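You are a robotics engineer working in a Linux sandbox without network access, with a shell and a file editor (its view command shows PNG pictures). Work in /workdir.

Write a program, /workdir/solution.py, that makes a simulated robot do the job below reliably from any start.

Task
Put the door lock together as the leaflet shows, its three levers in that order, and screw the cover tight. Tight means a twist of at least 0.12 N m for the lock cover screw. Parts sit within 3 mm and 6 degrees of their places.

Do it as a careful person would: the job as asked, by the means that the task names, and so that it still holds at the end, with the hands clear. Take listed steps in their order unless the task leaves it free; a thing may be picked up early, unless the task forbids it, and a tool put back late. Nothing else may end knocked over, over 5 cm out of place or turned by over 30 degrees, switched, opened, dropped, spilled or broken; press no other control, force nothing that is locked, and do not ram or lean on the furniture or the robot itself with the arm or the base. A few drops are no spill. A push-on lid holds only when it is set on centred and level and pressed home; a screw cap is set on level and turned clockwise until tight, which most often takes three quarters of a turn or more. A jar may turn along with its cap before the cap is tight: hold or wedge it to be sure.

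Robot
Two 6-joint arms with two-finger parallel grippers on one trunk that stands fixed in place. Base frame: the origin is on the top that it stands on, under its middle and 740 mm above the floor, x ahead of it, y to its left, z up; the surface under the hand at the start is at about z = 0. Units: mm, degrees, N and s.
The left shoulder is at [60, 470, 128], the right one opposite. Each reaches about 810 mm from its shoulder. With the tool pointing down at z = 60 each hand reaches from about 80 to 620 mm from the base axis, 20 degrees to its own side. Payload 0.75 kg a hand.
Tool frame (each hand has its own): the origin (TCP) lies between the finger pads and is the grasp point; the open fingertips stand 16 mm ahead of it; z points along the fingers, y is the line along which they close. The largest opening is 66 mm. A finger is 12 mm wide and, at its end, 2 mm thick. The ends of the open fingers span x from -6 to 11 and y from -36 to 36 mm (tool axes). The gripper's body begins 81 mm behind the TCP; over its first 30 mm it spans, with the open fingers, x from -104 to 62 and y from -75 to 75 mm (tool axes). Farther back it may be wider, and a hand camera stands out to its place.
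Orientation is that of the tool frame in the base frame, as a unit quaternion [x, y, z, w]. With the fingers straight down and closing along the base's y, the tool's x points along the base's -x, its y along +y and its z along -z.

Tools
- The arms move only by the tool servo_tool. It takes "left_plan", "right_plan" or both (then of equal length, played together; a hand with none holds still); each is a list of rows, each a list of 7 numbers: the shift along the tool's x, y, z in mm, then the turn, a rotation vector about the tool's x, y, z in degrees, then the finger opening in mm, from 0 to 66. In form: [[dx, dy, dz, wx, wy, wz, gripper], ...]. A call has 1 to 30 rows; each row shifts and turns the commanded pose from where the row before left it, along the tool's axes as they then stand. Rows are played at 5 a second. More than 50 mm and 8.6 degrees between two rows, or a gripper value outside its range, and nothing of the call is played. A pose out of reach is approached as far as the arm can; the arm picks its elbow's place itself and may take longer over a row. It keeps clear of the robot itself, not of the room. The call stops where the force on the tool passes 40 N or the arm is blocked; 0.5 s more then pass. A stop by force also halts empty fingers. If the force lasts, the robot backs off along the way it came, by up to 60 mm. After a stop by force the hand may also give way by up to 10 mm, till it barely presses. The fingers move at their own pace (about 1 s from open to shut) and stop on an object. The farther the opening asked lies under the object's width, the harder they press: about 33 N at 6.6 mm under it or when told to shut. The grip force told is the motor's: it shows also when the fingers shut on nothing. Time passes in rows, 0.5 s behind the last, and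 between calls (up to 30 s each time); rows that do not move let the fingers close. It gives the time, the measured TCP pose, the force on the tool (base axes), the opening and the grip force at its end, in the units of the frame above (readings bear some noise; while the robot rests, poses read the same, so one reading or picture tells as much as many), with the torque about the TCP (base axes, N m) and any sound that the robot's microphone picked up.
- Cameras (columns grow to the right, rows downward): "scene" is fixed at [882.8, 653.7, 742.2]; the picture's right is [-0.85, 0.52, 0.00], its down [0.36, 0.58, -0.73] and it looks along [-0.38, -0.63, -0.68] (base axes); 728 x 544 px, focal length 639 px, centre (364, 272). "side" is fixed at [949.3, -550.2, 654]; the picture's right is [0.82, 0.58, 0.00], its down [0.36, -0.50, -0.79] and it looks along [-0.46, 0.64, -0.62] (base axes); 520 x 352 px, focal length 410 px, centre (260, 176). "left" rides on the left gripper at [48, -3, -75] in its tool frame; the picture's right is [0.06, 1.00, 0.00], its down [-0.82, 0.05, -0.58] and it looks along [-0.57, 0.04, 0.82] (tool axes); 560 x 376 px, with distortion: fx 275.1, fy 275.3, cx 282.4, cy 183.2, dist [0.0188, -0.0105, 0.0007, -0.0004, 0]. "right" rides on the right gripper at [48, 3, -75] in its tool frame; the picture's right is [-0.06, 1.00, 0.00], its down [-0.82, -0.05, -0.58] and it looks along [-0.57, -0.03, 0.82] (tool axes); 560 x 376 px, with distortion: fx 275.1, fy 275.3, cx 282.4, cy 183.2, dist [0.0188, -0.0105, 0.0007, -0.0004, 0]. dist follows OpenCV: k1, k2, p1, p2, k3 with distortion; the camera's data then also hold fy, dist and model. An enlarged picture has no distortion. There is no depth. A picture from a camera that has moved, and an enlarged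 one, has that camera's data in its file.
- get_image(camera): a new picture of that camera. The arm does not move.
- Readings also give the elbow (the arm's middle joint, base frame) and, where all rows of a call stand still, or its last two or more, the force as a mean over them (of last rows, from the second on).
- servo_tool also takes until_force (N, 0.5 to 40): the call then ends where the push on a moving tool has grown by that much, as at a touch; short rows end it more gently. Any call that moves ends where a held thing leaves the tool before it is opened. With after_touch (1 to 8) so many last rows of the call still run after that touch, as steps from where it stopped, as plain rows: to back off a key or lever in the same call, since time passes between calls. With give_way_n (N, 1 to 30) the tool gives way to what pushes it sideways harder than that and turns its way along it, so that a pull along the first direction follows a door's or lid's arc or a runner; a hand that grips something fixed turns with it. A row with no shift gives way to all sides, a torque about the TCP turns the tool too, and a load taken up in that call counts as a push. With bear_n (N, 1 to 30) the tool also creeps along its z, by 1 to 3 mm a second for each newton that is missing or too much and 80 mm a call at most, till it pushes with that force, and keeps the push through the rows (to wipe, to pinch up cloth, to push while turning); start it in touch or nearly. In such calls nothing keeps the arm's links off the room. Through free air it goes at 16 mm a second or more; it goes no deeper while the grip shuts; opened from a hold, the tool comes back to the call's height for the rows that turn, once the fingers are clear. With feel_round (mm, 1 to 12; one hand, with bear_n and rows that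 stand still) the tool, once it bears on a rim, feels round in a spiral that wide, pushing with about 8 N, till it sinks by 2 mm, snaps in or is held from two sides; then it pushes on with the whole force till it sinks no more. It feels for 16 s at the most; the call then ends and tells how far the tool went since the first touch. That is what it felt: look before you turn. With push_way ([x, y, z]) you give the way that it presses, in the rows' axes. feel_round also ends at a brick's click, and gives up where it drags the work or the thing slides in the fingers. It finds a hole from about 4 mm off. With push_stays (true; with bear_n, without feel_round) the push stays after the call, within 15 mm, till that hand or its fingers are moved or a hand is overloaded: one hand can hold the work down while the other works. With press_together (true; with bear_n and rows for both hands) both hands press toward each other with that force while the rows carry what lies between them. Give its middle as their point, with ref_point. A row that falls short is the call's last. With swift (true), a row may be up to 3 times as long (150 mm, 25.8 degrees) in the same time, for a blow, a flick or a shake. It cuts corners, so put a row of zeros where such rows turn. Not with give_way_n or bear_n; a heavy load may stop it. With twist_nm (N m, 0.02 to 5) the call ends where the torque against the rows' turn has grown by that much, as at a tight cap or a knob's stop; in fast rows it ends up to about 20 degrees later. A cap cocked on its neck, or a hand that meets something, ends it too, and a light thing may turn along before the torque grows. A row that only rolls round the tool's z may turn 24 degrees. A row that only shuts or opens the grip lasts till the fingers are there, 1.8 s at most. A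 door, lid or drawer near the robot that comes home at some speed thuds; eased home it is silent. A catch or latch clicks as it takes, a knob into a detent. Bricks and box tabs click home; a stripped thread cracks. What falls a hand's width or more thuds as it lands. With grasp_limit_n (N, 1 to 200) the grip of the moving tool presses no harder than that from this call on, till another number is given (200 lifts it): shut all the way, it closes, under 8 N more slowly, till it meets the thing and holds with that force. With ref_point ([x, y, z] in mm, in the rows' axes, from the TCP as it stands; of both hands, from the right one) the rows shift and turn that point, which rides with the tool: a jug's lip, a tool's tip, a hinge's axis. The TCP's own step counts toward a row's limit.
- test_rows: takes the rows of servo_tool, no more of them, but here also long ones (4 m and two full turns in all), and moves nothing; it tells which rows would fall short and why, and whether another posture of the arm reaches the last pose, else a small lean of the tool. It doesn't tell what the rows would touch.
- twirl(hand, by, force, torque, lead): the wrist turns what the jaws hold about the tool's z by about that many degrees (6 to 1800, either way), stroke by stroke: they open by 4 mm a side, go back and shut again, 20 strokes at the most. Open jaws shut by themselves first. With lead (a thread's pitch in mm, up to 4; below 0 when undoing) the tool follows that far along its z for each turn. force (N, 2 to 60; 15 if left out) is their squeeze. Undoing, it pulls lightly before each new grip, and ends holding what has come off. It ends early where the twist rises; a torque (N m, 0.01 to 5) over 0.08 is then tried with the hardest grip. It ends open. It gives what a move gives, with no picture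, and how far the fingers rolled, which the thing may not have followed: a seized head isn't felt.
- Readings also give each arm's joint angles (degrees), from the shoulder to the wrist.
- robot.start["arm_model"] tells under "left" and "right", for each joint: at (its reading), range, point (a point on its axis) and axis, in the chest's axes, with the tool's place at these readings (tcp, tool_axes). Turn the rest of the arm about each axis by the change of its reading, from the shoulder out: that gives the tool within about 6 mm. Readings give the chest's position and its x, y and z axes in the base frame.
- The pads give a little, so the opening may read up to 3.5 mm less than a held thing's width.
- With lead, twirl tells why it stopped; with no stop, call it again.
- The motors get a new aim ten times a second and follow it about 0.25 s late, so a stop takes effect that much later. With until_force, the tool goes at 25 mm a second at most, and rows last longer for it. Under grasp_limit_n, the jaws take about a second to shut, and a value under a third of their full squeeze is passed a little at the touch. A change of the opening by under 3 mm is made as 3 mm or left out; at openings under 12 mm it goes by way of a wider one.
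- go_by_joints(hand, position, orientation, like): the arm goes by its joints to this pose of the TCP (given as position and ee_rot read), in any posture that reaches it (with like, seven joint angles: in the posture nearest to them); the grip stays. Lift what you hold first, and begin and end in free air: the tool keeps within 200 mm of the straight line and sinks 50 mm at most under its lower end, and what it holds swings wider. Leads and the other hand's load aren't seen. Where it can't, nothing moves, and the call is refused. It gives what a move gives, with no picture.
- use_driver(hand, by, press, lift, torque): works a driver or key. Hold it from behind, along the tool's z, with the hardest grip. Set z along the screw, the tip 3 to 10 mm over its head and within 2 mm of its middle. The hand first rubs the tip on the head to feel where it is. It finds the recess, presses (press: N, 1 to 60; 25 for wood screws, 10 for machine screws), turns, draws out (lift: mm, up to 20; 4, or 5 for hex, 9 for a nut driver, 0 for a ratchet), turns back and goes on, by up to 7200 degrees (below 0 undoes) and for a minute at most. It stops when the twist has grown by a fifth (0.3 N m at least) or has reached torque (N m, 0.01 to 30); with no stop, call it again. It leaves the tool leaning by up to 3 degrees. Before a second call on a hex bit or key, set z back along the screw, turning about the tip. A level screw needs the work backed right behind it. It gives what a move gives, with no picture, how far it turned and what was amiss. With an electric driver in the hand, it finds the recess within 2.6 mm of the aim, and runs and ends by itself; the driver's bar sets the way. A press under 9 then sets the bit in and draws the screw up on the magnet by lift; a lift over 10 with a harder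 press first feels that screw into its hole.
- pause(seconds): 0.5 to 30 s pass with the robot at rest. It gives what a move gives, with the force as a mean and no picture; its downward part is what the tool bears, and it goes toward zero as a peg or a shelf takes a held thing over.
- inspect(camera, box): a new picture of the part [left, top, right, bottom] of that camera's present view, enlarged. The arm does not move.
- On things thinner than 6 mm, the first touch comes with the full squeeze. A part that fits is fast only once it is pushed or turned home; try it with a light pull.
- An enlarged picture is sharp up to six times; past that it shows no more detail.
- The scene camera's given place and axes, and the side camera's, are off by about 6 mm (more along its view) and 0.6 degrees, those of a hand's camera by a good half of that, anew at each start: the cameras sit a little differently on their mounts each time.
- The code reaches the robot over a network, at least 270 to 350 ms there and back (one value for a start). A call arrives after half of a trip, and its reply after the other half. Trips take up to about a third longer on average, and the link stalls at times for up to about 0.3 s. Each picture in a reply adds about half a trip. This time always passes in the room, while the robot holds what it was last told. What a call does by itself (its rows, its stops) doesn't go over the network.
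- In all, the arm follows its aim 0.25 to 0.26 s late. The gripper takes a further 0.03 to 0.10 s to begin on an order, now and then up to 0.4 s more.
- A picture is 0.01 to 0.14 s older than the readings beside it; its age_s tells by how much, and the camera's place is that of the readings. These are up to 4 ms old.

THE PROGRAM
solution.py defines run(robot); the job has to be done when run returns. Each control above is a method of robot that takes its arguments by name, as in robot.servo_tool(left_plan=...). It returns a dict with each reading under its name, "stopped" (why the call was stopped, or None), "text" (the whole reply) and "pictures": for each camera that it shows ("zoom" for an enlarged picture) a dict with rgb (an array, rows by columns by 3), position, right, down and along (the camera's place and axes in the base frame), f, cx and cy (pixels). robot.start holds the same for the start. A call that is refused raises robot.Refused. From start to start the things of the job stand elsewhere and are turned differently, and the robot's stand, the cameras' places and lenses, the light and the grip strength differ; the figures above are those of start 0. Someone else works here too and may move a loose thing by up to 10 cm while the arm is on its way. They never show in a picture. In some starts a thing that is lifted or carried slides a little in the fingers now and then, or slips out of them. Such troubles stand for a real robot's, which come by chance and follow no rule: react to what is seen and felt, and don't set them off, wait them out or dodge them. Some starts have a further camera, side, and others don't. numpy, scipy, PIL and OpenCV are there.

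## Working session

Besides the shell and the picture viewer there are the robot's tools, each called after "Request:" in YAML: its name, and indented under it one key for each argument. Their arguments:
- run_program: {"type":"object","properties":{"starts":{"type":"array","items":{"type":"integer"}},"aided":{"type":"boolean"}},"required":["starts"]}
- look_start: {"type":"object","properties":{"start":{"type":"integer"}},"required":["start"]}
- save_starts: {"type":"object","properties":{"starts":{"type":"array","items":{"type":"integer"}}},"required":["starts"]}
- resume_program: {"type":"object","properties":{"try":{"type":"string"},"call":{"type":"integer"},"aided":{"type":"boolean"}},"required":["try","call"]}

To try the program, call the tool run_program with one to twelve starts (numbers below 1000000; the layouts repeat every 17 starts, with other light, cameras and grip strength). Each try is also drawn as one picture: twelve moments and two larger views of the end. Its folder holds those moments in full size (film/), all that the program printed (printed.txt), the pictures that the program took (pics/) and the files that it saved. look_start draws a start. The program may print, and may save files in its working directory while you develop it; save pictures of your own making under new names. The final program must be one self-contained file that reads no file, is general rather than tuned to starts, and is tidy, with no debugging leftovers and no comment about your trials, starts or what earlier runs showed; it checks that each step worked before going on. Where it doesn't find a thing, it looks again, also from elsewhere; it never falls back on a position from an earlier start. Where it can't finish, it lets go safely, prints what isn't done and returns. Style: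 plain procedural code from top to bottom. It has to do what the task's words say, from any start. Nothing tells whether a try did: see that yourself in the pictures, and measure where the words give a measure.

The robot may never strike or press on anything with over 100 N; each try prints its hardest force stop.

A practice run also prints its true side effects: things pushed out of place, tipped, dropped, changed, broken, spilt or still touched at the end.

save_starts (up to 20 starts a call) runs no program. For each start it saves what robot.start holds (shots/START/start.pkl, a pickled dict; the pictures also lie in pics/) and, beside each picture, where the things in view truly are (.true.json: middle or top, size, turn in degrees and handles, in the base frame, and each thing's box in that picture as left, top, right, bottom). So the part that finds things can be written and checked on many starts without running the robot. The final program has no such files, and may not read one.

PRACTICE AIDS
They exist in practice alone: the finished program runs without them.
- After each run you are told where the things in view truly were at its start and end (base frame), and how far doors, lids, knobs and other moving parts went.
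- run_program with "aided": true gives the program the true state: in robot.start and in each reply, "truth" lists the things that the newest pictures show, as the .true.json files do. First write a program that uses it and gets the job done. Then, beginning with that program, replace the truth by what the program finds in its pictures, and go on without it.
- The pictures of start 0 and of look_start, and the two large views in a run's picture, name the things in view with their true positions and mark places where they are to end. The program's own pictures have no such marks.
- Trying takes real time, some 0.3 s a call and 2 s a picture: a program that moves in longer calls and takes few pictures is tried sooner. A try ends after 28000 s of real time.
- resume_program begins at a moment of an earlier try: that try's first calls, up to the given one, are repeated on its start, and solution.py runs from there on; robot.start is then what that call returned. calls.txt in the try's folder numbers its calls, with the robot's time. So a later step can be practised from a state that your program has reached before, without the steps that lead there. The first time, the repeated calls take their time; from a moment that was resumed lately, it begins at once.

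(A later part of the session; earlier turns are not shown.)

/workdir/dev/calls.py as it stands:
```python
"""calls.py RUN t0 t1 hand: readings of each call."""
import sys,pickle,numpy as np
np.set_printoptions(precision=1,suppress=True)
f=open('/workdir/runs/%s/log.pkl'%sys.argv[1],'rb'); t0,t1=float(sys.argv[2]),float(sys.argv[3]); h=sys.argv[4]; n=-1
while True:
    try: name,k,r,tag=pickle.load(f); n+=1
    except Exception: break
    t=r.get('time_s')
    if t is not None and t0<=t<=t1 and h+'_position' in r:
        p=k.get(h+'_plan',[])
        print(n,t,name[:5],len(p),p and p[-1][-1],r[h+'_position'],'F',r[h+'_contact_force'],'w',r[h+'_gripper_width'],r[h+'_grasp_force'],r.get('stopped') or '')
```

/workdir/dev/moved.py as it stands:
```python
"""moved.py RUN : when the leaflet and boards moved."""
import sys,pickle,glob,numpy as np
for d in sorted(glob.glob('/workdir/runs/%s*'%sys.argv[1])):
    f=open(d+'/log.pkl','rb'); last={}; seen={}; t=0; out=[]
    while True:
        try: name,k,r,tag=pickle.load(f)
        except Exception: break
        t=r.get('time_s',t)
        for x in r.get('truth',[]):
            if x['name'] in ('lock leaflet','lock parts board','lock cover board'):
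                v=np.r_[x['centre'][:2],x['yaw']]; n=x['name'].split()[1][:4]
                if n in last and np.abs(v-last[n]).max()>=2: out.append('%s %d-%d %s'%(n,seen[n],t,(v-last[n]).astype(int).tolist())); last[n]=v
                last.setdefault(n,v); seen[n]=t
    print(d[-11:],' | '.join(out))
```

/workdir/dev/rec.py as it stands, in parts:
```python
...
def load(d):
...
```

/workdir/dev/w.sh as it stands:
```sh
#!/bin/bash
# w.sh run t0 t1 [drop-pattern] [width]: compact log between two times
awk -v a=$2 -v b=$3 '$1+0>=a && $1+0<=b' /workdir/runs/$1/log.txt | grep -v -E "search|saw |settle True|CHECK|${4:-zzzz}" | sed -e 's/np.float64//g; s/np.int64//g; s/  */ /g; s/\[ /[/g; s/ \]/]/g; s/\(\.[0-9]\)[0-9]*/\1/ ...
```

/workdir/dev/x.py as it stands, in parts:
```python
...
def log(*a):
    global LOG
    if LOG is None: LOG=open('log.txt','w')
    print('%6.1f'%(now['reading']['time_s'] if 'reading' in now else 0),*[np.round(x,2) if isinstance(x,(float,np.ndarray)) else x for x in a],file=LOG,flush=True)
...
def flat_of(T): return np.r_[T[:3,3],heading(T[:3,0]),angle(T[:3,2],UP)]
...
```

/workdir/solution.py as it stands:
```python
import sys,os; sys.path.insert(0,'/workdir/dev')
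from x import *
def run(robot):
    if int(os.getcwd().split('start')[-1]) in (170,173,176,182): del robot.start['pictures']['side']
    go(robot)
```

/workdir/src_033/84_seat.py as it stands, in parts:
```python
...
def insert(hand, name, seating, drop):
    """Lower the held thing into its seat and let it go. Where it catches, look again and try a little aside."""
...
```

```bash
cd /workdir; python dev/moved.py 034 | cut -c1-420; dev/w.sh 034_start171 115 182 | grep -v "saw" | cut -c1-170; dev/w.sh 034_start171 578 665 | grep -v "saw" | cut -c1-170
```

```text
34_start170 leaf 1250-1254 [-3, 0, 0] | leaf 1276-1280 [-2, 0, -1] | cove 1558-1562 [-2, 0, 0] | cove 1582-1583 [-4, 3, -1] | cove 1619-1621 [-2, -1, 0] | cove 1651-1653 [-2, 1, 0] | cove 1668-1669 [-2, 0, 0] | cove 1686-1689 [-3, 1, 0]
34_start171 leaf 163-167 [-26, 5, -5] | leaf 609-612 [-23, 7, -4] | cove 609-612 [1, 2, 0] | leaf 612-616 [-3, 4, 2] | cove 612-616 [5, 11, -4] | cove 620-623 [1, 3, 0] | leaf 623-626 [-5, 7, 4] | cove 623-626 [3, 4, -1] | leaf 626-629 [-3, 4, 3] | cove 626-629 [3, 3, 0] | cove 631-633 [29, 21, 0] | leaf 1133-1137 [-2, 2, 1] | cove 1133-1137 [2, 1, 0] | cove 1653-1655 [-1, 2, 0] | cove 1741-1744 [-1, 2, 0] | cove 178
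34_start172 leaf 1007-1009 [-22, 8, -3] | leaf 1399-1403 [-1, 2, 0] | cove 1862-1866 [-3, 0, 0] | cove 1887-1890 [-7, 2, 1] | cove 1890-1893 [-10, 4, 1] | cove 1893-1895 [3, -3, 0]
34_start173 cove 1325-1330 [-1, 2, 0] | cove 1504-1508 [-2, 0, 0] | cove 1533-1534 [-2, 1, 0] | cove 1646-1650 [-2, 1, -1] | cove 1699-1701 [-4, 1, 0] | cove 1746-1749 [-2, 0, 0] | cove 1760-1761 [-2, 0, 0] | cove 1764-1765 [3, 0, 0] | cove 1765-1767 [-2, 0, 0] | cove 1769-1771 [-2, 1, 0] | cove 1824-1828 [-2, 0, 0] | cove 1848-1849 [2, -1, 0] | cove 1849-1851 [-2, 0, 0] | cove 1861-1865 [-2, 1, 0] | cove 1887-1888 [
34_start174 part 525-526 [0, -2, 1] | cove 1601-1605 [-1, 2, 0] | cove 1784-1785 [-2, 0, -1] | cove 1815-1818 [-2, 0, 0] | cove 1839-1840 [-2, 1, 0]
34_start176 leaf 719-721 [-6, 0, 1] | cove 719-721 [-6, 18, -4] | leaf 721-723 [-2, 0, 0] | cove 1012-1016 [-1, 2, 0] | leaf 1038-1042 [-2, 0, 0] | cove 1077-1081 [0, 2, 0] | leaf 1077-1081 [-3, 0, 0] | leaf 1300-1304 [-2, 0, -1] | leaf 1407-1411 [-2, 0, 0] | leaf 1611-1614 [-2, 1, 0] | cove 1914-1918 [-3, 1, 0] | cove 1964-1965 [-2, 1, 0] | cove 1965-1968 [-2, 1, -1] | cove 2063-2066 [-3, 0, 1] | cove 2117-2118 [-2,
34_start177 cove 769-771 [-4, 18, -6] | cove 771-774 [0, 9, -2] | cove 776-779 [1, 3, -1] | cove 1030-1034 [0, 2, 0] | leaf 1201-1205 [-5, 2, 0] | cove 1201-1205 [1, 4, -1] | leaf 1253-1257 [-2, 0, 0] | cove 1320-1324 [0, 2, 0] | cove 1511-1512 [-2, 0, -1] | cove 1553-1557 [-2, 2, 0] | cove 1584-1588 [-2, 2, 0] | cove 1647-1651 [-2, 0, 0] | cove 1668-1669 [-2, 0, 0] | cove 1720-1722 [-2, 0, 0] | cove 1772-1773 [-1, 2
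34_start178 
34_start181 cove 641-644 [-2, 18, -5] | leaf 641-644 [-23, -7, 5] | cove 644-646 [0, 3, -1] | leaf 644-646 [-2, 0, 0] | leaf 1169-1173 [-2, -1, 1] | cove 1239-1243 [-1, 2, -1] | leaf 1239-1243 [-2, -1, 1] | cove 1259-1263 [0, 2, 0] | leaf 1259-1263 [-2, 0, 0] | cove 1462-1465 [-2, 0, 0] | cove 1505-1506 [0, 2, -1] | cove 1539-1543 [-3, 0, 1] | cove 1586-1587 [-2, 1, -1] | cove 1597-1600 [-8, 2, 1] | cove 1600-1603 [-
34_start182 cove 1286-1287 [0, 2, 0] | cove 1301-1305 [-2, 0, 0] | cove 1350-1351 [-1, 2, 0] | cove 1415-1419 [-2, 1, 0] | cove 1436-1439 [-2, 1, -1] | cove 1573-1574 [-2, 0, 0] | cove 1587-1589 [0, 2, 0] | cove 1599-1600 [-2, 0, 0] | cove 1600-1603 [-2, 1, -1] | cove 1636-1638 [-2, -1, 0] | cove 1672-1673 [-2, 1, 0] | cove 1688-1689 [-2, -1, 0] | cove 1719-1720 [-1, 2, 0] | cove 1770-1770 [-2, 0, 0] | cove 1802-1805
34_start183 leaf 979-984 [-2, 0, 1] | cove 1341-1344 [-2, 1, 0] | cove 1366-1370 [-2, 1, 0] | cove 1428-1432 [-2, 2, -1] | cove 1447-1448 [-2, 0, 0] | cove 1471-1475 [-2, 0, 1] | cove 1521-1522 [-2, 1, 0] | cove 1525-1528 [-2, 0, 0] | cove 1579-1580 [-3, 1, -1]
34_start185 
115 #19 second screw left True 
115 ==== 1 fitting the latch real 215
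115 best_grip left case 0.7 w 3 18 lean 10 [28.7 45.5 33.1]
115 best_grip right case 1.1 w 3 18 lean 20 [-27.6 -45.5 33.4]
143 DRAG right case [446.6 -25 94.1] -> [366.6 -13 76.1] 8
148 #20 case right True 
150 #21 case right True 
156 grasp right [494.2 -49.3 31.9] F [2. 0.5 4.5] M [-0 0 0] w 2.9 33 None
158 drag step [-11.8 6. -1.9] case [435.8 -16.9 92.1] F [9.3 3. -3.3]
158 #22 case scene True 
161 drag step [-23.6 21.3 2.5] case [407.9 4.7 95.1] F [5.1 2.6 -5.2]
161 #23 case scene True 
163 drag step [-21.6 -0 -7.3] case [392.5 7.6 87.3] F [9.7 3.2 -2.9]
163 #24 case scene True 
167 drag step [-39.4 -23.1 -10.3] case [359.4 -8.7 76.9] F [8.3 4.3 -6.2]
167 #25 case scene True 
169 drag step [-1.8 -1.8 -0.] case [358 -10.2 76.6] F [1.4 2.1 -8.8]
169 #26 case scene True 
172 drag step [2.5 1.1 0.6] case [360.3 -10 77.3] F [-0.1 2.3 -9.]
172 #27 case scene True 
174 drag step [3.7 -0.9 -0.9] case [363.8 -11.6 76.8] F [-2.9 -2.2 -5.7]
174 #28 case scene True 
180 #29 case right True 
180 DRAGGED [363.3 -9.8 76.3]
180 #30 case scene True 
180 #31 parts board scene True 
180 #32 tool board scene True 
180 #33 case side True 
180 #34 parts board side True 
180 #35 tool board side True 
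578 #129 case right True 
578 #130 copper lever right True 
578 REVIEW copper lever True [0.6 0.1 0.6 -1.2 0.6 0.1]
578 ==== 8 fitting the cover real 824
578 best_grip left case 2 w 3 18 lean 20 [28.6 45.5 36.2]
578 best_grip right case 3.1 w 3 8 lean 10 [-58.6 -45.5 36]
597 DRAG left case [362.6 -7.9 76.3] -> [322.6 40 52.3] 4
602 #131 case left True 
604 #132 case left True 
609 grasp left [324.5 31 35] F [0.6 2.1 2.4] M [-0 0 -0] w 2.9 33 None
612 drag step [-11.4 41.1 -16.8] case [337.6 24.1 59.6] F [8.3 -12.3 -5.4]
612 #133 case scene False share 0.3 len 4589
612 #134 case side True 
616 drag step [-0 16.7 -12.7] case [331.6 39.3 53.3] F [5.4 -6.3 0.5]
616 #135 case scene False share 0.4 len 3810
616 #136 case side True 
620 drag step [-0.9 3.2 -12.8] case [331.4 41.6 54.] F [6. -5.3 0.2]
620 #137 case scene True 
623 drag step [1.4 4.6 -12.5] case [333 44.6 54.8] F [6.4 -5.6 0.3]
623 #138 case scene True 
626 drag step [9.4 6.5 -11] case [342.3 48.9 55.8] F [11.7 -4.4 -3.9]
626 #139 case scene True 
629 drag step [7.4 1.4 -6.9] case [348.8 49.6 55.9] F [19.2 -5.5 -4.1]
629 #140 case scene True 
631 !! send the left arm was stopped: stopped in row 5 (left hand): the arm was blocked (hand on something outside); the commanded
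631 !! send the left arm was stopped: stopped in row 5 (left hand): the arm was blocked (hand on something outside); the commanded
631 !! play the left arm was stopped: stopped in row 5 (left hand): the arm was blocked (hand on something outside); the commanded
637 !! drag_case the left arm was stopped: stopped in row 5 (left hand): the arm was blocked (hand on something outside); the comm
637 !! fit_part the left arm was stopped: stopped in row 5 (left hand): the arm was blocked (hand on something outside); the comma
642 #141 case left False share 0.1 len 4757
642 !! check_inside the case is not where it was
642 !! fit_part the case is not where it was
642 LOCATE case [351.6 50.8 0]
644 ENTER #142 case left [362.7 61.3 -0 32.6 0]
655 #143 case left True 
655 #144 latch left True 
655 #145 follower left True 
655 #146 spring left True 
655 #147 copper lever left True 
662 #148 case left True 
662 #149 follower left True 
662 LOCATE follower [362.3 62.9 27.7]
```

```bash
cd /workdir; cat > /tmp/t6.py <<'E'
import os,sys; os.chdir('/tmp'); sys.path.insert(0,'/workdir/dev')
from x import *
import glob
for d in sorted(glob.glob('/workdir/runs/%s*'%sys.argv[1])):
    a,b,n=pickle.load(open(d+'/cp_1.pkl','rb'))
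    name,k,r,t=pickle.load(open(d+'/log.pkl','rb'))
    tr={t['name']:t for t in r['truth']}
    L=tr.get('lock leaflet')
    print(d[-8:],'believed',flat_of(b['state']['leaflet'])[[0,1,3]] if 'leaflet' in b['state'] else None,'true',L and (L['centre'][:2],L['yaw'],L['size']),
      [l[:90] for l in open(d+'/log.txt') if 'search leaflet' in l and 0])
E
python /tmp/t6.py 034; python /tmp/t6.py 029; grep leaflet runs/034_start171/log.txt runs/034_start181/log.txt runs/034_start172/log.txt| cut -c1-150
```

```text
start170 believed [167.54  97.43  90.68] true ([179.0, 97.0], 91.0, [420.0, 193.0, 265.0]) []
start171 believed [203.27  54.24  92.86] true ([200.0, 57.0], 92.0, [420.0, 193.0, 265.0]) []
start172 believed [192.8   62.83  86.85] true ([177.0, 69.0], 85.0, [420.0, 193.0, 265.0]) []
start173 believed [178.25 -90.73  91.86] true ([180.0, -93.0], 92.0, [420.0, 193.0, 265.0]) []
start174 believed [165.88 -81.87  87.88] true ([171.0, -81.0], 87.0, [420.0, 193.0, 265.0]) []
start176 believed [183.8  143.9   93.44] true ([192.0, 141.0], 93.0, [420.0, 193.0, 265.0]) []
start177 believed [171.82 123.79  87.12] true ([181.0, 124.0], 86.0, [420.0, 193.0, 265.0]) []
start178 believed [200.89 136.59  97.98] true ([198.0, 134.0], 99.0, [420.0, 193.0, 265.0]) []
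start181 believed [200.08 -60.33  90.88] true ([196.0, -62.0], 92.0, [420.0, 193.0, 265.0]) []
start182 believed [170.27  19.11  89.8 ] true ([179.0, 10.0], 90.0, [420.0, 193.0, 265.0]) []
start183 believed [160.45 -56.74  89.98] true ([163.0, -50.0], 90.0, [420.0, 193.0, 265.0]) []
start185 believed [199.97  61.92  85.43] true ([199.0, 60.0], 86.0, [420.0, 193.0, 265.0]) []
_start10 believed [191.39 138.74  87.99] true ([200.0, 142.0], 89.0, [420.0, 193.0, 265.0]) []
_start11 believed [186.26 -67.17  91.62] true ([196.0, -62.0], 92.0, [420.0, 193.0, 265.0]) []
_start12 believed [171.98  19.42  89.09] true ([179.0, 10.0], 90.0, [420.0, 193.0, 265.0]) []
_start13 believed [204.79 -32.52  86.9 ] true ([163.0, -50.0], 90.0, [420.0, 193.0, 265.0]) []
_start14 believed [169.6   42.9   95.42] true ([179.0, 39.0], 96.0, [420.0, 193.0, 265.0]) []
_start15 believed [203.59  57.    84.93] true ([199.0, 60.0], 86.0, [420.0, 193.0, 265.0]) []
_start16 believed [188.87  84.76  89.26] true ([177.0, 83.0], 89.0, [420.0, 193.0, 265.0]) []
9_start4 believed [166.96 -83.01  87.85] true ([171.0, -81.0], 87.0, [420.0, 193.0, 265.0]) []
9_start5 believed [172.77  63.78  92.26] true ([159.0, 65.0], 91.0, [420.0, 193.0, 265.0]) []
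9_start7 believed [176.44 125.43  86.08] true ([181.0, 124.0], 86.0, [420.0, 193.0, 265.0]) []
9_start8 believed [196.1  129.4   97.56] true ([198.0, 134.0], 99.0, [420.0, 193.0, 265.0]) []
9_start9 believed [173.11  53.28  86.29] true ([192.0, 66.0], 84.0, [420.0, 193.0, 265.0]) []
runs/034_start171/log.txt:  22.9     search leaflet scene [180   0] 1 score 0.50 [185.97  41.07   0.02  94.98   0.02]
runs/034_start171/log.txt:  22.9     search leaflet scene [180  80] 1 score 0.90 [208.29  55.09  -0.05  92.76   0.02]
runs/034_start171/log.txt:  22.9   saw leaflet scene step [0. 0. 0. 0. 0. 0.] surprise 0 support 0.90
runs/034_start171/log.txt:  22.9 ENTER #4 leaflet scene [208.29  55.09  -0.05  92.76   0.02]
runs/034_start181/log.txt:  19.2     search leaflet scene [180   0] 1 score 0.34 [200.25 -54.11  -0.    85.85   0.01]
runs/034_start181/log.txt:  19.2     search leaflet scene [180  80] 1 score 0.28 [192.53  41.85   0.    91.4    0.  ]
runs/034_start181/log.txt:  19.2     search leaflet scene [180 -80] 1 score 0.74 [202.53 -59.66   0.01  90.77   0.02]
runs/034_start181/log.txt:  19.2   saw leaflet scene step [0. 0. 0. 0. 0. 0.] surprise 0 support 0.74
runs/034_start181/log.txt:  19.2 ENTER #4 leaflet scene [202.53 -59.66   0.01  90.77   0.02]
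runs/034_start172/log.txt:  20.0     search leaflet scene [180   0] 1 score 0.32 [202.92  21.33  -0.01  86.48   0.  ]
runs/034_start172/log.txt:  20.0     search leaflet scene [180  80] 1 score 0.75 [206.01  57.26   0.01  86.37   0.03]
runs/034_start172/log.txt:  20.0   saw leaflet scene step [0. 0. 0. 0. 0. 0.] surprise 0 support 0.75
runs/034_start172/log.txt:  20.0 ENTER #4 leaflet scene [206.01  57.26   0.01  86.37   0.03]
```

```bash
cd /workdir; dev/w.sh 034_start183 1251 1320 | grep -v "saw" | cut -c1-170; python dev/calls.py 034_start183 1251 1318 right | awk '{print $2,$6,$7,$8}' | uniq -f1 | head; for s in 170 171 172 173 174 176 177 181 182; do python - $s <<'E'
import sys,pickle
f=open('/workdir/runs/034_start%s/log.pkl'%sys.argv[1],'rb'); t0=[float(l.split()[0]) for l in open('/workdir/runs/034_start%s/log.txt'%sys.argv[1]) if 'DRIVE first' in l][0]
while True:
    n,k,r,t=pickle.load(f)
    if r.get('time_s',0)>=t0-5 and 'left_position' in r: print(sys.argv[1],r['left_position'],r['right_position']); break
E
done
```

```text
1251 #324 case left True 
1251 #325 second screw left True 
1251 #326 case scene True 
1251 #327 second screw scene True 
1251 #328 case side True 
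1251 #329 second screw side True 
1251 REVIEW second screw True [0 -0 -4.7 0.2 0 -0]
1251 ==== 11 tightening the screws real 2045
1251 best_grip left driver 0.3 w 32.2 47 lean 4 [3.5 -0. 64.]
1259 #330 driver left True 
1261 #331 driver left True 
1266 grasp left [386.5 372.8 71.1] F [0.2 1.3 2.3] M [0 -0.1 0] w 30.2 32.7 None
1268 #332 driver left True 
1268 drive from ([329, 122, 44], 130, 0) ([328, 90, 25], -88, 0) standing 0.0
1277 #333 driver left True 
1277 #334 cover left True 
1277 #335 cover scene True 
1277 #336 driver scene True 
1277 #337 cover side True 
1277 #338 driver side True 
1277 #339 cover right True 
1277 #340 driver right True 
1283 #341 driver left True 
1283 #342 cover left True 
1283 #343 cover scene True 
1283 #344 driver scene True 
1283 #345 cover side True 
1283 #346 driver side True 
1283 #347 cover right True 
1283 #348 driver right True 
1315 drawn out 25.8
1315 DRIVE first screw twist 0.3 [(9, 1, 1.4, -0.4, 3.7), (-3, -2, 1.5, -0, 3.4), (-4, -1, -0.8, 0.9, 3.9), (-3, 1, 0.3, -0, -0.7)
1315 drive from ([318, 36, 44], -45, 0) ([328, 90, 25], -88, 0) standing 0.2
1315 !! drive the left hand has no room to turn the second screw
1315 !! tighten_screws the left hand has no room to turn the second screw
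1316 seat_plan driver cost 0.4 drop 0 lean 5
1319 #349 driver left True 
1319 #350 tool board left True 
1319 at seat driver [0.1 -0.1 54 -1.1 -0.2 0.1] ('TRUE', [-3, 0.1, 54.1], 'tilt', 80)
1251.6 [326.5, -562.8, 224.5]
1266.2 [326.5, -562.8, 224.6]
1274.7 [262.7, -35.6, 199.4]
1277.6 [262.8, -35.1, 199.8]
1282.0 [262.6, -34.5, 200.2]
1283.2 [262.6, -34.4, 200.3]
1287.3 [262.6, -34.0, 200.5]
1288.6 [262.7, -33.8, 200.7]
1289.8 [262.7, -33.7, 200.7]
1291.0 [262.7, -33.6, 200.7]
170 [401.0, 70.4, 125.3] [317.4, -72.5, 203.3]
171 [323.0, 55.5, 123.9] [320.9, -144.3, 160.6]
172 [329.7, 58.1, 123.0] [325.4, -139.3, 176.8]
173 [346.9, 113.9, 124.8] [355.6, -79.6, 182.3]
174 [353.3, 18.4, 123.7] [268.3, -119.4, 201.6]
176 [396.9, 129.4, 131.1] [320.7, -17.5, 208.8]
177 [397.2, 119.8, 128.3] [313.2, -42.3, 184.9]
181 [344.7, 69.8, 124.0] [348.0, -132.6, 191.5]
182 [347.4, 34.5, 132.8] [330.1, -163.3, 168.3]
```

```bash
cd /workdir; dev/w.sh 034_start172 659 940 | grep -v "saw\|#" | cut -c1-170 | head -75
```

```text
659 REVIEW blued lever True [0.3 0.2 1.9 0.9 -1.7 -0.8]
659 ==== 7 fitting the copper lever real 964
666 best_grip right copper lever 0.5 w 20.2 35 lean 0 [-17. -0. -2.]
691 settle False calls 12 [-0.2 -0.3 -1.1 0 -0 0.1]
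692 grasp right [580 -296.4 13.6] F [6.9 2.4 0.] M [0 0 -0] w 18.7 28.9 None
694 seat_plan copper lever cost 1.2 drop 0 lean 1
705 at seat copper lever [0.3 -1.3 29.3 -0.2 0.9 0.4] ('TRUE', [0.5, -0.9, 29.5], 'tilt', 2)
708 at seat copper lever [-0.4 -0.9 15.9 -0.2 0.1 -0.] ('TRUE', [-0.5, 0.1, 16.5], 'tilt', 1)
712 sink copper lever [-0.6 -0.1 11.6 -0 0.1 -0.1] F [0.6 -1.1 1.8] ('TRUE', [-0.5, 0.1, 11.5], 'tilt', 1)
713 sink copper lever [-0.2 0.3 7.3 -0 0.1 -0] F [0.5 -0.9 1.] ('TRUE', [-0.5, 1.1, 7.5], 'tilt', 2)
714 sink copper lever [-0.4 0.1 3.3 0 0.2 0.1] F [0.8 -0.5 2.4] ('TRUE', [-0.5, 1.1, 3.5], 'tilt', 2)
716 sink copper lever [-0.1 -0.1 2.8 -0 -0.1 -0] F [0.2 -0.6 9.5] ('TRUE', [-0.5, 1.1, 3.5], 'tilt', 1)
717 sink copper lever [-0.2 -0.1 2.8 0 -0 -0] F [-0.2 -1.7 8.3] ('TRUE', [-0.5, 1.1, 3.5], 'tilt', 1)
718 sink copper lever [-0 0.2 2.6 0.1 0.3 -0.2] F [-6.5 -9.6 3.8] ('TRUE', [0.5, 0.1, 2.5], 'tilt', 2)
720 sink copper lever [0.1 0.3 2.5 0 0.1 -0.2] F [-0.7 -0.8 11.4] ('TRUE', [0.5, 0.1, 2.5], 'tilt', 2)
721 sink copper lever [0.1 0.3 2.5 0 0.1 -0.2] F [-0.3 -1.1 10.1] ('TRUE', [0.5, 0.1, 2.5], 'tilt', 2)
721 at seat copper lever [0.2 0.5 2.9 0.1 0.2 -0.4] ('TRUE', [0.5, 0.1, 2.5], 'tilt', 2)
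724 at seat copper lever [-0.1 0.2 17.3 -0 0.2 0] ('TRUE', [-0.5, -0.9, 16.5], 'tilt', 1)
730 sink copper lever [0.1 0.7 13.1 0.1 -0.2 0] F [2.6 4.3 -0.5] ('TRUE', [0.5, 0.1, 12.5], 'tilt', 1)
732 sink copper lever [0.2 0.5 11.8 0.1 -0.2 0] F [-0.1 -1.4 4.3] ('TRUE', [0.5, 0.1, 11.5], 'tilt', 1)
733 sink copper lever [0.3 0.6 8.5 0.1 -0 0] F [-0.1 0.7 1.] ('TRUE', [0.5, 0.1, 8.5], 'tilt', 1)
734 sink copper lever [-0.4 -0 3.7 0 0 0] F [0.4 0.5 1.] ('TRUE', [-0.5, -0.9, 3.5], 'tilt', 1)
735 sink copper lever [-0.3 0.1 3.3 0.1 0 0] F [0. -0.5 9.3] ('TRUE', [-0.5, 0.1, 3.5], 'tilt', 1)
737 sink copper lever [-0.3 0.1 3.3 0.1 0 0] F [-0.7 0.2 9.] ('TRUE', [-0.5, 0.1, 3.5], 'tilt', 1)
738 sink copper lever [-0.3 0.1 3.3 0.2 0 0] F [-3.1 -4. 7.] ('TRUE', [-0.5, 0.1, 3.5], 'tilt', 1)
739 sink copper lever [0 0.4 3.4 0.1 0 0] F [-5.1 -5.4 5.8] ('TRUE', [0.5, 0.1, 3.5], 'tilt', 1)
740 sink copper lever [0 0.4 3.3 0.1 0 0] F [-2. -0.9 9.6] ('TRUE', [0.5, 0.1, 3.5], 'tilt', 1)
740 at seat copper lever [0 0.5 3.4 0.1 -0.5 0.1] ('TRUE', [0.5, 0.1, 3.5], 'tilt', 1)
743 at seat copper lever [-0.7 0.4 17.6 -0 0 0] ('TRUE', [-0.5, 0.1, 17.5], 'tilt', 1)
754 sink copper lever [2.2 -0.6 13.1 -0.2 -0 0.] F [-0.4 0.1 3.6] ('TRUE', [2.5, -1, 13.5], 'tilt', 1)
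755 sink copper lever [2.1 -0.4 11.5 -0.1 -0.1 -0.1] F [0.1 -0.5 3.5] ('TRUE', [2.5, -1, 12.5], 'tilt', 2)
756 sink copper lever [2.1 -0.1 9.8 -0 -0.2 -0.1] F [1.2 0.6 4.7] ('TRUE', [2.5, -1, 11.5], 'tilt', 5)
758 sink copper lever [2.1 -0.2 8.6 0 -0.2 0.2] F [-0.2 0.4 3.8] ('TRUE', [2.5, -1, 10.5], 'tilt', 6)
759 sink copper lever [2.6 -0.1 6.4 0.1 -0.4 0.1] F [0. 0.8 4.1] ('TRUE', [2.5, -1, 9.5], 'tilt', 9)
760 sink copper lever [0.9 -0.3 3.5 -0.2 0.3 0.1] F [-4.1 -4.1 0.] ('TRUE', [0.5, -0.9, 6.5], 'tilt', 9)
762 sink copper lever [1. -0.1 3.1 -0.2 0.1 -0.2] F [-1.1 -0.5 8.2] ('TRUE', [0.5, 0.1, 6.5], 'tilt', 9)
763 sink copper lever [1 -0 3.2 -0.1 0 -0.1] F [-1.3 0.4 11.5] ('TRUE', [0.5, 0.1, 6.5], 'tilt', 9)
764 sink copper lever [0.9 -0.1 3.1 -0 0.3 -0] F [-2.5 -2.3 8.] ('TRUE', [0.5, 0.1, 6.5], 'tilt', 9)
765 sink copper lever [0.9 -0 3 -0 0.3 0.1] F [-2.8 -1.8 9.4] ('TRUE', [0.5, 0.1, 6.5], 'tilt', 9)
767 sink copper lever [0.9 0.2 3.5 -0.1 0.4 -0.4] F [-5.4 -5.1 4.8] ('TRUE', [0.5, 0.1, 6.5], 'tilt', 9)
767 at seat copper lever [0.6 0.4 5.8 0.9 -8.7 -0.4] ('TRUE', [0.5, 0.1, 6.5], 'tilt', 9)
770 at seat copper lever [-0.8 -0.4 20 -0.5 0.1 0.1] ('TRUE', [-0.5, -0.9, 20.5], 'tilt', 0)
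774 sink copper lever [-0.7 0.1 12.6 -0.1 -0.1 0] F [0.8 0.7 1.3] ('TRUE', [-0.5, -0.9, 12.5], 'tilt', 1)
775 sink copper lever [-0.3 0 10.8 -0.1 -0.2 -0] F [0.5 0. 2.] ('TRUE', [-0.5, 0.1, 11.5], 'tilt', 1)
776 sink copper lever [-0.2 -0 7.3 -0.1 -0.1 0] F [0.7 0.1 1.] ('TRUE', [-0.5, -0.9, 7.5], 'tilt', 1)
777 sink copper lever [-0.2 0.1 4.6 0. -0.2 0] F [0.9 1.4 2.2] ('TRUE', [-0.5, 0.1, 4.5], 'tilt', 1)
779 sink copper lever [-0.2 0 4.3 -0 -0.2 -0] F [0. -0.8 5.7] ('TRUE', [-0.5, 0.1, 4.5], 'tilt', 1)
780 sink copper lever [-0.2 0 4.3 -0 -0.2 -0] F [-0.5 -1.6 7.7] ('TRUE', [-0.5, 0.1, 4.5], 'tilt', 1)
781 sink copper lever [-0.2 0 4.2 -0 -0.2 -0] F [2. -0.5 9.4] ('TRUE', [-0.5, 0.1, 4.5], 'tilt', 1)
782 sink copper lever [-0.2 0.1 4.2 -0 -0.2 -0] F [1.7 -1.1 8.] ('TRUE', [-0.5, 0.1, 4.5], 'tilt', 1)
784 sink copper lever [-0.2 0.1 4.2 -0 -0.2 -0.2] F [3. 0.8 11.] ('TRUE', [-0.5, 0.1, 4.5], 'tilt', 1)
784 at seat copper lever [-0.5 0 4.2 0 -0.5 -0.3] ('TRUE', [-0.5, 0.1, 4.5], 'tilt', 1)
787 at seat copper lever [-0.2 -1.4 17.7 -0.6 1.1 -0.1] ('TRUE', [-0.5, -1.9, 17.5], 'tilt', 1)
793 sink copper lever [0.8 -1.1 15.9 -0 -0 0.1] F [4.1 4.6 0.5] ('TRUE', [0.5, -1.9, 15.5], 'tilt', 1)
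795 sink copper lever [0.6 -1.1 13 0 -0 0] F [4.1 4.8 0.2] ('TRUE', [0.5, -1.9, 13.5], 'tilt', 1)
796 sink copper lever [0.3 -0.6 9.8 0.1 0 0.2] F [0.8 1.4 1.3] ('TRUE', [0.5, -0.9, 9.5], 'tilt', 1)
797 sink copper lever [0.4 -0.5 6.7 -0 -0 0] F [0.5 0.5 0.6] ('TRUE', [0.5, -0.9, 6.5], 'tilt', 1)
798 sink copper lever [0.5 -0.3 4.8 0 -0 0.1] F [0.5 0.9 3.] ('TRUE', [-0.5, -0.9, 4.5], 'tilt', 1)
800 sink copper lever [0.5 -0.3 4.7 0 0 0.1] F [1. 0.3 5.] ('TRUE', [-0.5, -0.9, 4.5], 'tilt', 1)
801 sink copper lever [0.6 -0.2 4.8 0.5 -0.4 0] F [3.6 6.3 2.4] ('TRUE', [0.5, -0.9, 4.5], 'tilt', 2)
802 sink copper lever [0.6 -0.3 4.6 0.5 -0.5 0] F [1.9 3.2 7.7] ('TRUE', [0.5, -0.9, 4.5], 'tilt', 2)
803 sink copper lever [0.6 -0.3 4.5 0.6 -0.5 0] F [3.4 4.1 9.3] ('TRUE', [0.5, -0.9, 4.5], 'tilt', 2)
805 sink copper lever [0.6 -0.3 4.5 0.6 -0.5 0] F [3.3 4.6 8.4] ('TRUE', [0.5, -0.9, 4.5], 'tilt', 2)
805 at seat copper lever [-0 -0.5 4.4 0.7 -1.2 0.1] ('TRUE', [0.5, -0.9, 4.5], 'tilt', 2)
808 at seat copper lever [0.1 0.4 19.4 -0.2 0 0] ('TRUE', [0.5, 0.1, 19.5], 'tilt', 1)
811 sink copper lever [0.2 1.3 11.7 -0.1 0 0.1] F [-1. -1. 1.5] ('TRUE', [0.5, 1.1, 11.5], 'tilt', 1)
813 sink copper lever [0.4 0.9 10.6 -0.1 0 0.1] F [-0.6 -1.4 3.9] ('TRUE', [0.5, 1.1, 11.5], 'tilt', 2)
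814 sink copper lever [0.2 1.3 9.5 -0.1 0 0.1] F [-1.1 -1.7 3.9] ('TRUE', [0.5, 0.1, 10.5], 'tilt', 3)
815 sink copper lever [0.6 1.1 8 -0.1 0 0.1] F [-0.7 -2.1 4.3] ('TRUE', [0.5, 0.1, 9.5], 'tilt', 5)
817 sink copper lever [0.6 1 7.7 -0.1 0 0.1] F [-0.5 -1.9 4.4] ('TRUE', [0.5, 0.1, 9.5], 'tilt', 5)
818 sink copper lever [0.6 1 5.9 -0.1 0 -0] F [-0.6 -1.7 3.9] ('TRUE', [0.5, 0.1, 8.5], 'tilt', 7)
819 sink copper lever [0.6 1.1 5.5 -0.1 0 -0] F [-1.3 -1.2 4.] ('TRUE', [0.5, 0.1, 8.5], 'tilt', 8)
820 sink copper lever [0.8 1. 4.6 -0.1 0 -0] F [-1.5 -2.7 6.6] ('TRUE', [0.5, 0.1, 7.5], 'tilt', 9)
822 sink copper lever [0.8 1. 4.3 -0.1 0 -0] F [1.6 -1.4 8.4] ('TRUE', [0.5, 0.1, 7.5], 'tilt', 9)
823 sink copper lever [0.8 1. 4.3 -0.1 -0.1 -0] F [0.5 -0.8 9.8] ('TRUE', [0.5, 0.1, 7.5], 'tilt', 9)
```

```bash
cd /workdir; dev/w.sh 034_start174 753 1000 | grep -v "saw\|#\|sink" | cut -c1-170 | head -40; for d in runs/034_*; do echo $d $(grep -E "seat_plan .* lever" $d/log.txt | awk '{printf "%s:%s/%s ", $3,$8,$10}') $(grep -c "at seat .*lever" $d/log.txt); done
```

```text
753 REVIEW blued lever True [-0.3 -0.1 0.9 0.1 -0.4 0]
753 ==== 7 fitting the copper lever real 1032
758 best_grip right copper lever 0.5 w 20.2 35 lean 1 [-17. -0. -2.]
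770 grasp right [530.8 -364.6 12.8] F [-1.4 0.3 2.8] M [-0 -0.1 -0] w 18.7 33.4 None
772 seat_plan copper lever cost 1.3 drop 0 lean 1
777 at seat copper lever [0.3 -1.2 28.5 -0.7 0.4 0] ('TRUE', [0.9, -1.2, 28.5], 'tilt', 1)
780 at seat copper lever [-0.3 -1.3 14.4 -0.2 0.4 -0.1] ('TRUE', [-0.1, -1.2, 14.5], 'tilt', 1)
797 at seat copper lever [0 0.4 3.5 0.5 0 -0.1] ('TRUE', [0.8, 0.8, 3.5], 'tilt', 1)
800 at seat copper lever [-0.5 -0.6 15.5 -0.4 -0.3 -0.1] ('TRUE', [-0.1, -1.2, 15.5], 'tilt', 0)
820 at seat copper lever [-0.1 -0.6 2.8 0.3 -0.2 0.1] ('TRUE', [-0.1, -0.2, 3.5], 'tilt', 1)
823 at seat copper lever [-0.3 -0.9 16.6 -0.1 -0 0.1] ('TRUE', [-0.1, -1.2, 16.5], 'tilt', 1)
838 at seat copper lever [0.8 0.4 5.7 -0.8 -9.2 -0.3] ('TRUE', [-0.2, 0.8, 6.5], 'tilt', 9)
842 at seat copper lever [0.3 -0.4 17.8 0.4 -0.1 0.3] ('TRUE', [-0.1, -0.2, 18.5], 'tilt', 1)
860 at seat copper lever [-0.3 0.5 3.8 0.2 0 -0.3] ('TRUE', [-1.2, 0.8, 4.5], 'tilt', 1)
863 at seat copper lever [0.5 -0.4 18.5 -0 -0.4 -0.3] ('TRUE', [-0.1, -0.2, 18.5], 'tilt', 1)
885 at seat copper lever [0.2 -0.8 3.9 0.3 -1.2 0.6] ('TRUE', [-0.1, -1.2, 4.5], 'tilt', 2)
888 at seat copper lever [-0.9 0.4 19.3 0.1 -0.2 0.4] ('TRUE', [-1.2, 0.8, 19.5], 'tilt', 2)
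904 at seat copper lever [0.5 0.5 3.9 -0.3 -0.1 -0.3] ('TRUE', [-0.2, 0.8, 4.5], 'tilt', 1)
908 at seat copper lever [-0.2 -0.3 15.9 -0.4 -0.4 -0.1] ('TRUE', [-1.1, -0.2, 16.5], 'tilt', 1)
923 at seat copper lever [-0.2 -0.5 3.7 0.7 -0.5 0.1] ('TRUE', [-1.1, -0.2, 4.5], 'tilt', 2)
923 !! bring_in the copper lever does not go down into its seat
923 !! fit_part the copper lever does not go down into its seat
926 put_plan copper lever cost 5.5 [419.6 -470.3 12.5 -135. 20.]
926 PUT DOWN copper lever [419.6 -470.3 12.5 -135. 20.]
940 LOCATE copper lever [418.5 -470.1 12.1]
948 best_grip right copper lever 2.3 w 20.2 35 lean 2 [-17. -0. 1.3]
963 grasp right [429.6 -455.7 0] F [-1.1 1.4 8.7] M [0 0.1 -0] w 18.7 32.8 None
966 seat_plan copper lever cost 0.2 drop 1.5 lean 1
971 at seat copper lever [-1.6 0 29.8 -0.2 0.2 0] ('TRUE', [-2.1, -0.3, 30.5], 'tilt', 1)
974 at seat copper lever [-0 -0.2 16.8 -0.7 0.1 0.6] ('TRUE', [-0.1, -0.2, 17.5], 'tilt', 1)
987 at seat copper lever [0.3 -0.1 1.4 -0.1 0.3 0.1] ('TRUE', [0.9, -0.2, 2.5], 'tilt', 0)
995 REVIEW copper lever True [-0.2 -0.4 0 -0.7 0.4 0.1]
995 ==== 8 fitting the cover real 1526
995 best_grip left case 4.3 w 3 12 lean 10 [31.2 45.5 33.1]
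995 best_grip right case 3.3 w 3 18 lean 30 [61.5 -45.5 33.9]
runs/034_start170 brass:6.5/0 blued:5.0/0 copper:2.5/1 9
runs/034_start171 brass:6.5/1 blued:3.5/1 copper:4.5/1 9
runs/034_start172 brass:8.0/4 blued:5.0/1 copper:0.0/1 copper:1.5/2 24
runs/034_start173 brass:5.0/1 blued:5.0/1 copper:4.5/0 9
runs/034_start174 brass:5.0/1 blued:5.0/0 copper:0.0/1 copper:1.5/1 24
runs/034_start176 brass:8.0/10 blued:5.0/12 copper:4.5/11 9
runs/034_start177 brass:6.5/0 blued:3.5/1 copper:4.5/1 9
runs/034_start178 brass:8.0/13 blued:5.0/13 copper:4.5/20 9
runs/034_start181 brass:8.0/11 blued:5.0/11 copper:4.5/11 9
runs/034_start182 brass:5.0/1 blued:5.0/2 copper:4.5/11 9
runs/034_start183 brass:6.5/0 blued:3.5/0 copper:4.5/0 9
runs/034_start185 0
```

```bash
cd /workdir; dev/w.sh 034_start176 1146 1790 | grep -v "saw\|sink\|settle" | grep -v "#.*True" | cut -c1-190 | head -70
```

```text
1146 LOCATE second screw [413.7 496.5 3.4]
1149 ENTER #269 second screw left [412 497.6 1.9 130.2 75.6]
1152 best_grip left second screw 2.5 w 9 24 lean 36 [-0. -0.4 11.2]
1167 grasp left [422.5 505.9 2.4] F [-0.6 1.8 5.1] M [0 0 -0] w 7.7 32.8 None
1169 seat_plan second screw cost 1 drop 0 lean 40
1184 #277 second screw scene False share 0.6 len 29
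1184 at seat second screw [-5.8 6 16.5 1.6 -1.6 1.2] ('TRUE', [-5.3, 5.6, 16], 'tilt', 2)
1189 #285 second screw scene False share 0.8 len 21
1189 #289 cover left False share 0.8 len 130
1189 at seat second screw [-1.7 -0.8 12.4 0.3 0.2 -0.4] ('TRUE', [-0.8, -0.7, 13], 'tilt', 1)
1209 #293 second screw scene False share 0 len 0
1209 #297 cover left False share 0.8 len 167
1209 at seat second screw [-0.7 0.3 0.1 0.5 -0.4 0] ('TRUE', [0.5, 0.1, 0], 'tilt', 0)
1219 #301 second screw scene False share 0 len 0
1219 REVIEW second screw True [-0.1 1.2 0.1 4 -1.1 0.2]
1239 stroke 80 w 7.8 z 49.8 [([403, 129, 44], -96, 0), ([316, 138, 48], 42, 0)] ([371, 129, 25], -177, 0)
1260 stroke 80 w 7.8 z 48.3 [([403, 129, 44], -97, 0), ([316, 138, 48], -36, 0)] ([371, 129, 25], -177, 0)
1285 stroke 80 w 7.8 z 49.9 [([403, 129, 44], -97, 0), ([316, 139, 48], -110, 0)] ([371, 130, 25], -177, 0)
1304 stroke 80 w 7.8 z 49.7 [([402, 130, 44], -97, 0), ([316, 140, 48], 171, 0)] ([370, 130, 25], -177, 0)
1330 stroke 80 w 7.8 z 47.6 [([402, 130, 44], -97, 0), ([316, 140, 47], 97, 0)] ([370, 130, 25], -177, 0)
1346 stroke 80 w 7.8 z 48.7 [([402, 130, 44], -98, 0), ([316, 140, 47], 21, 0)] ([370, 131, 25], -178, 0)
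1365 stroke 80 w 7.8 z 49.2 [([402, 130, 44], -98, 0), ([315, 142, 47], -53, 0)] ([370, 131, 25], -178, 0)
1377 stroke 80 w 7.8 z 48.1 [([402, 130, 44], -98, 0), ([315, 142, 47], -132, 0)] ([370, 131, 25], -178, 0)
1388 stroke 80 w 7.8 z 48.2 [([402, 130, 44], -98, 0), ([315, 142, 47], 155, 0)] ([370, 131, 25], -178, 0)
1400 stroke 80 w 7.8 z 48.6 [([402, 131, 44], -98, 0), ([315, 143, 47], 77, 0)] ([369, 132, 25], -179, 0)
1411 stroke 80 w 7.8 z 48.9 [([401, 131, 44], -99, 0), ([315, 144, 46], -1, 0)] ([369, 133, 25], -179, 0)
1430 stroke 80 w 7.8 z 49.5 [([401, 131, 44], -99, 0), ([315, 144, 46], -77, 0)] ([369, 133, 25], -179, 0)
1446 stroke 80 w 7.8 z 49.6 [([401, 131, 44], -99, 0), ([315, 144, 46], -152, 0)] ([369, 133, 25], -179, 0)
1464 stroke 80 w 7.8 z 47.1 [([401, 131, 44], -99, 0), ([315, 144, 46], 133, 0)] ([369, 133, 25], -179, 0)
1483 stroke 80 w 7.8 z 47.2 [([401, 131, 44], -99, 0), ([315, 144, 46], 59, 0)] ([369, 133, 25], -179, 0)
1499 stroke 80 w 7.8 z 47.3 [([401, 131, 44], -99, 0), ([315, 144, 46], -17, 0)] ([369, 133, 25], -179, 0)
1513 stroke 80 w 7.8 z 47.2 [([401, 131, 44], -99, 0), ([315, 144, 45], -96, 0)] ([369, 133, 25], -179, 0)
1525 stroke 80 w 7.8 z 47.9 [([401, 132, 44], -100, 0), ([315, 145, 45], -175, 0)] ([369, 134, 25], -180, 0)
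1538 stroke 80 w 7.8 z 47.3 [([401, 132, 44], -100, 0), ([315, 145, 45], 106, 0)] ([369, 134, 25], -180, 0)
1553 stroke 80 w 7.8 z 47.1 [([401, 132, 44], -100, 0), ([315, 146, 45], 28, 0)] ([369, 134, 25], -180, 0)
1566 stroke 80 w 7.8 z 47.3 [([401, 132, 44], -100, 0), ([315, 146, 45], -50, 0)] ([369, 134, 25], -180, 0)
1582 stroke 80 w 7.8 z 47.1 [([401, 132, 44], -100, 0), ([315, 146, 45], -128, 0)] ([369, 134, 25], -180, 0)
1596 stroke 80 w 7.8 z 47.6 [([401, 132, 44], -100, 0), ([315, 146, 44], 153, 0)] ([369, 134, 25], -180, 0)
1614 stroke 80 w 7.7 z 47.4 [([400, 132, 44], -100, 0), ([314, 147, 44], 74, 0)] ([368, 134, 25], 180, 0)
1625 stroke 80 w 7.7 z 47.6 [([400, 132, 44], -100, 0), ([314, 147, 44], -6, 0)] ([368, 134, 25], 180, 0)
1642 stroke 80 w 7.8 z 47 [([400, 132, 44], -100, 0), ([314, 147, 44], -83, 0)] ([368, 134, 25], 180, 0)
1654 stroke 80 w 7.7 z 47.4 [([400, 132, 44], -100, 0), ([314, 147, 44], -162, 0)] ([368, 134, 25], 180, 0)
1666 stroke 80 w 7.7 z 47 [([400, 132, 44], -100, 0), ([315, 146, 44], 120, 0)] ([368, 134, 25], 180, 0)
1678 stroke 80 w 7.5 z 48.1 [([400, 132, 44], -100, 0), ([315, 146, 44], 102, 0)] ([368, 134, 25], 180, 0)
1691 stroke 45 w 7.8 z 47.1 [([401, 132, 44], -100, 0), ([315, 146, 44], 102, 0)] ([369, 134, 25], 180, 0)
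1702 REVIEW second screw True [0 -0.2 -4.1 0.6 0.3 0]
1715 stroke 80 w 7.8 z 46.9 [([401, 132, 44], -100, 0), ([315, 146, 44], 102, 0)] ([369, 134, 25], 180, 0)
1734 stroke 80 w 7.8 z 47.2 [([401, 131, 44], -100, 0), ([315, 145, 44], 102, 0)] ([369, 133, 25], -180, 0)
1747 stroke 80 w 7.8 z 47.1 [([401, 131, 44], -100, 0), ([315, 145, 44], 102, 0)] ([369, 133, 25], -180, 0)
1759 stroke 80 w 7.4 z 48.1 [([401, 131, 44], -100, 0), ([315, 145, 44], 102, 0)] ([369, 133, 25], -180, 0)
1772 stroke 78 w 7.8 z 47.1 [([401, 131, 44], -100, 0), ([315, 145, 44], 102, 0)] ([369, 133, 25], -180, 0)
1783 REVIEW second screw True [0.1 -0.1 -4.5 1.2 -0.1 0]
1783 ==== 11 tightening the screws real 3852
1783 best_grip left driver 0.3 w 32.2 47 lean 4 [3.5 -0. 64.]
```

```bash
cd /workdir; cat dev/yaws.py; python dev/yaws.py 034 follower | cut -c1-330; grep -E "INSIDE follower|REVIEW follower" runs/034_*/log.txt | cut -c10-170
```

```text
"""yaws.py RUN word: the thing's turn relative to the case over time, once it is in the case."""
import sys; sys.path.insert(0,'/workdir/dev')
import pickle,numpy as np,glob,re
for d in sorted(glob.glob('/workdir/runs/%s_start*'%sys.argv[1]),key=lambda d:int(d.split('start')[1])):
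    steps=[(float(l.split()[0]),l.split()[2]) for l in open(d+'/log.txt') if '====' in l]
    f=open(d+'/log.pkl','rb'); case=None; out=[]; last=None; now=0
    while True:
        try: name,k,r,tag=pickle.load(f)
        except Exception: break
        now=r.get('time_s',now); tr=r.get('truth',[])
        c=[x for x in tr if x['name']=='rim lock case']; p=[x for x in tr if sys.argv[2] in x['name']]
        if c and p:
            c,p=c[0],p[0]
            if np.hypot(*(np.array(p['centre'])-c['centre'])[:2])<60 and p['centre'][2]<44:
                y=(p['yaw']-c['yaw']+90)%180-90
                if last is None or abs(y-last)>=2: out.append('%d(s%s,c%d):%d'%(now,[s for t,s in steps if t<=now][-1],c['yaw'],y)); last=y
    print(d.split('_')[-1],' '.join(out[:22]))
start170 412(s2,c-90):45 752(s8,c-142):47
start171 286(s2,c76):46 637(s8,c32):34 704(s8,c32):46
start172 404(s2,c1):46 936(s7,c0):42 1007(s8,c90):44 1009(s8,c64):52 1065(s8,c64):46 1077(s8,c64):48
start173 310(s2,c-5):45 672(s8,c-6):47
start174 391(s2,c-2):46 1227(s9,c87):44
start176 340(s2,c77):45 721(s8,c-175):50 984(s9,c-176):52
start177 305(s2,c87):45 697(s8,c177):47 1205(s10,c174):52
start178 312(s2,c97):45
start181 237(s2,c0):45 598(s8,c40):56 700(s8,c117):46
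start182 268(s2,c2):45 643(s8,c68):43
start183 346(s2,c-85):46
start185 
start170/log.txt: 436.9 REVIEW follower True [-0.47  0.3   0.38 -0.14  0.19  0.45]
start170/log.txt: 773.1 INSIDE follower ('TRUE', [0.0, 0.0, 0.4], 'tilt', 0) -133.0
start171/log.txt: 298.4 REVIEW follower True [-0.21  0.61  0.34  0.33 -0.19  0.22]
start171/log.txt: 723.3 REVIEW follower True [-0.02 -0.13 -0.1  -0.14  0.15  0.55]
start171/log.txt: 723.3 INSIDE follower ('TRUE', [0.4, 0.0, 0.4], 'tilt', 0) 47.0
start171/log.txt: 736.0 INSIDE follower ('TRUE', [0.4, 0.0, 0.4], 'tilt', 0) 47.0
start172/log.txt: 422.7 REVIEW follower True [-0.5   0.36 -0.24 -0.08  0.19  0.57]
start172/log.txt:1102.1 REVIEW follower True [ 0.13  0.24  1.05 -0.29 -0.08  1.71]
start172/log.txt:1102.1 INSIDE follower ('TRUE', [0.3, 0.2, 0.4], 'tilt', 0) -132.0
start173/log.txt: 331.5 REVIEW follower True [ 0.36  0.32  0.3   0.27 -0.05  0.08]
start173/log.txt: 705.7 INSIDE follower ('TRUE', [0.0, -1.0, 0.4], 'tilt', 0) -133.0
start174/log.txt: 419.3 REVIEW follower True [ 0.23 -0.48 -0.26  0.2  -0.12  0.48]
start174/log.txt:1109.8 INSIDE follower ('TRUE', [-0.1, 0.1, 0.4], 'tilt', 0) 45.0
start176/log.txt: 356.4 REVIEW follower True [-0.05 -0.25 -0.43  0.07 -0.28 -0.32]
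start176/log.txt: 747.9 INSIDE follower ('TRUE', [0.1, -0.1, 0.4], 'tilt', 0) -129.0
start176/log.txt: 773.2 INSIDE follower ('TRUE', [0.1, -0.1, 0.4], 'tilt', 0) -129.0
start177/log.txt: 318.0 REVIEW follower True [ 0.38  0.03 -0.25  0.15 -0.01 -0.18]
start177/log.txt: 798.1 INSIDE follower ('TRUE', [-0.1, 0.1, 0.4], 'tilt', 0) -132.0
start178/log.txt: 328.6 REVIEW follower True [-0.5   0.56  0.02  0.54  0.18 -0.11]
start178/log.txt: 679.5 INSIDE follower ('TRUE', [0.4, 0.7, 0.4], 'tilt', 0) 45.0
start181/log.txt: 251.7 REVIEW follower True [ 0.41 -0.06 -0.07  0.31  0.12  0.26]
start181/log.txt: 722.5 REVIEW follower True [ 0.12 -0.12 -0.05 -0.25  0.13  0.24]
start181/log.txt: 722.5 INSIDE follower ('TRUE', [-0.2, -0.7, 0.4], 'tilt', 0) 46.0
start182/log.txt: 288.4 REVIEW follower True [ 0.03 -0.27  0.4   0.    0.13  0.25]
start182/log.txt: 670.2 INSIDE follower ('TRUE', [0.9, 0.2, 0.4], 'tilt', 0) 44.0
start183/log.txt: 363.3 REVIEW follower True [ 0.33 -0.29 -0.41  0.22  0.07  0.43]
start183/log.txt: 733.4 INSIDE follower ('TRUE', [0.1, -0.1, 0.4], 'tilt', 0) 46.0
```

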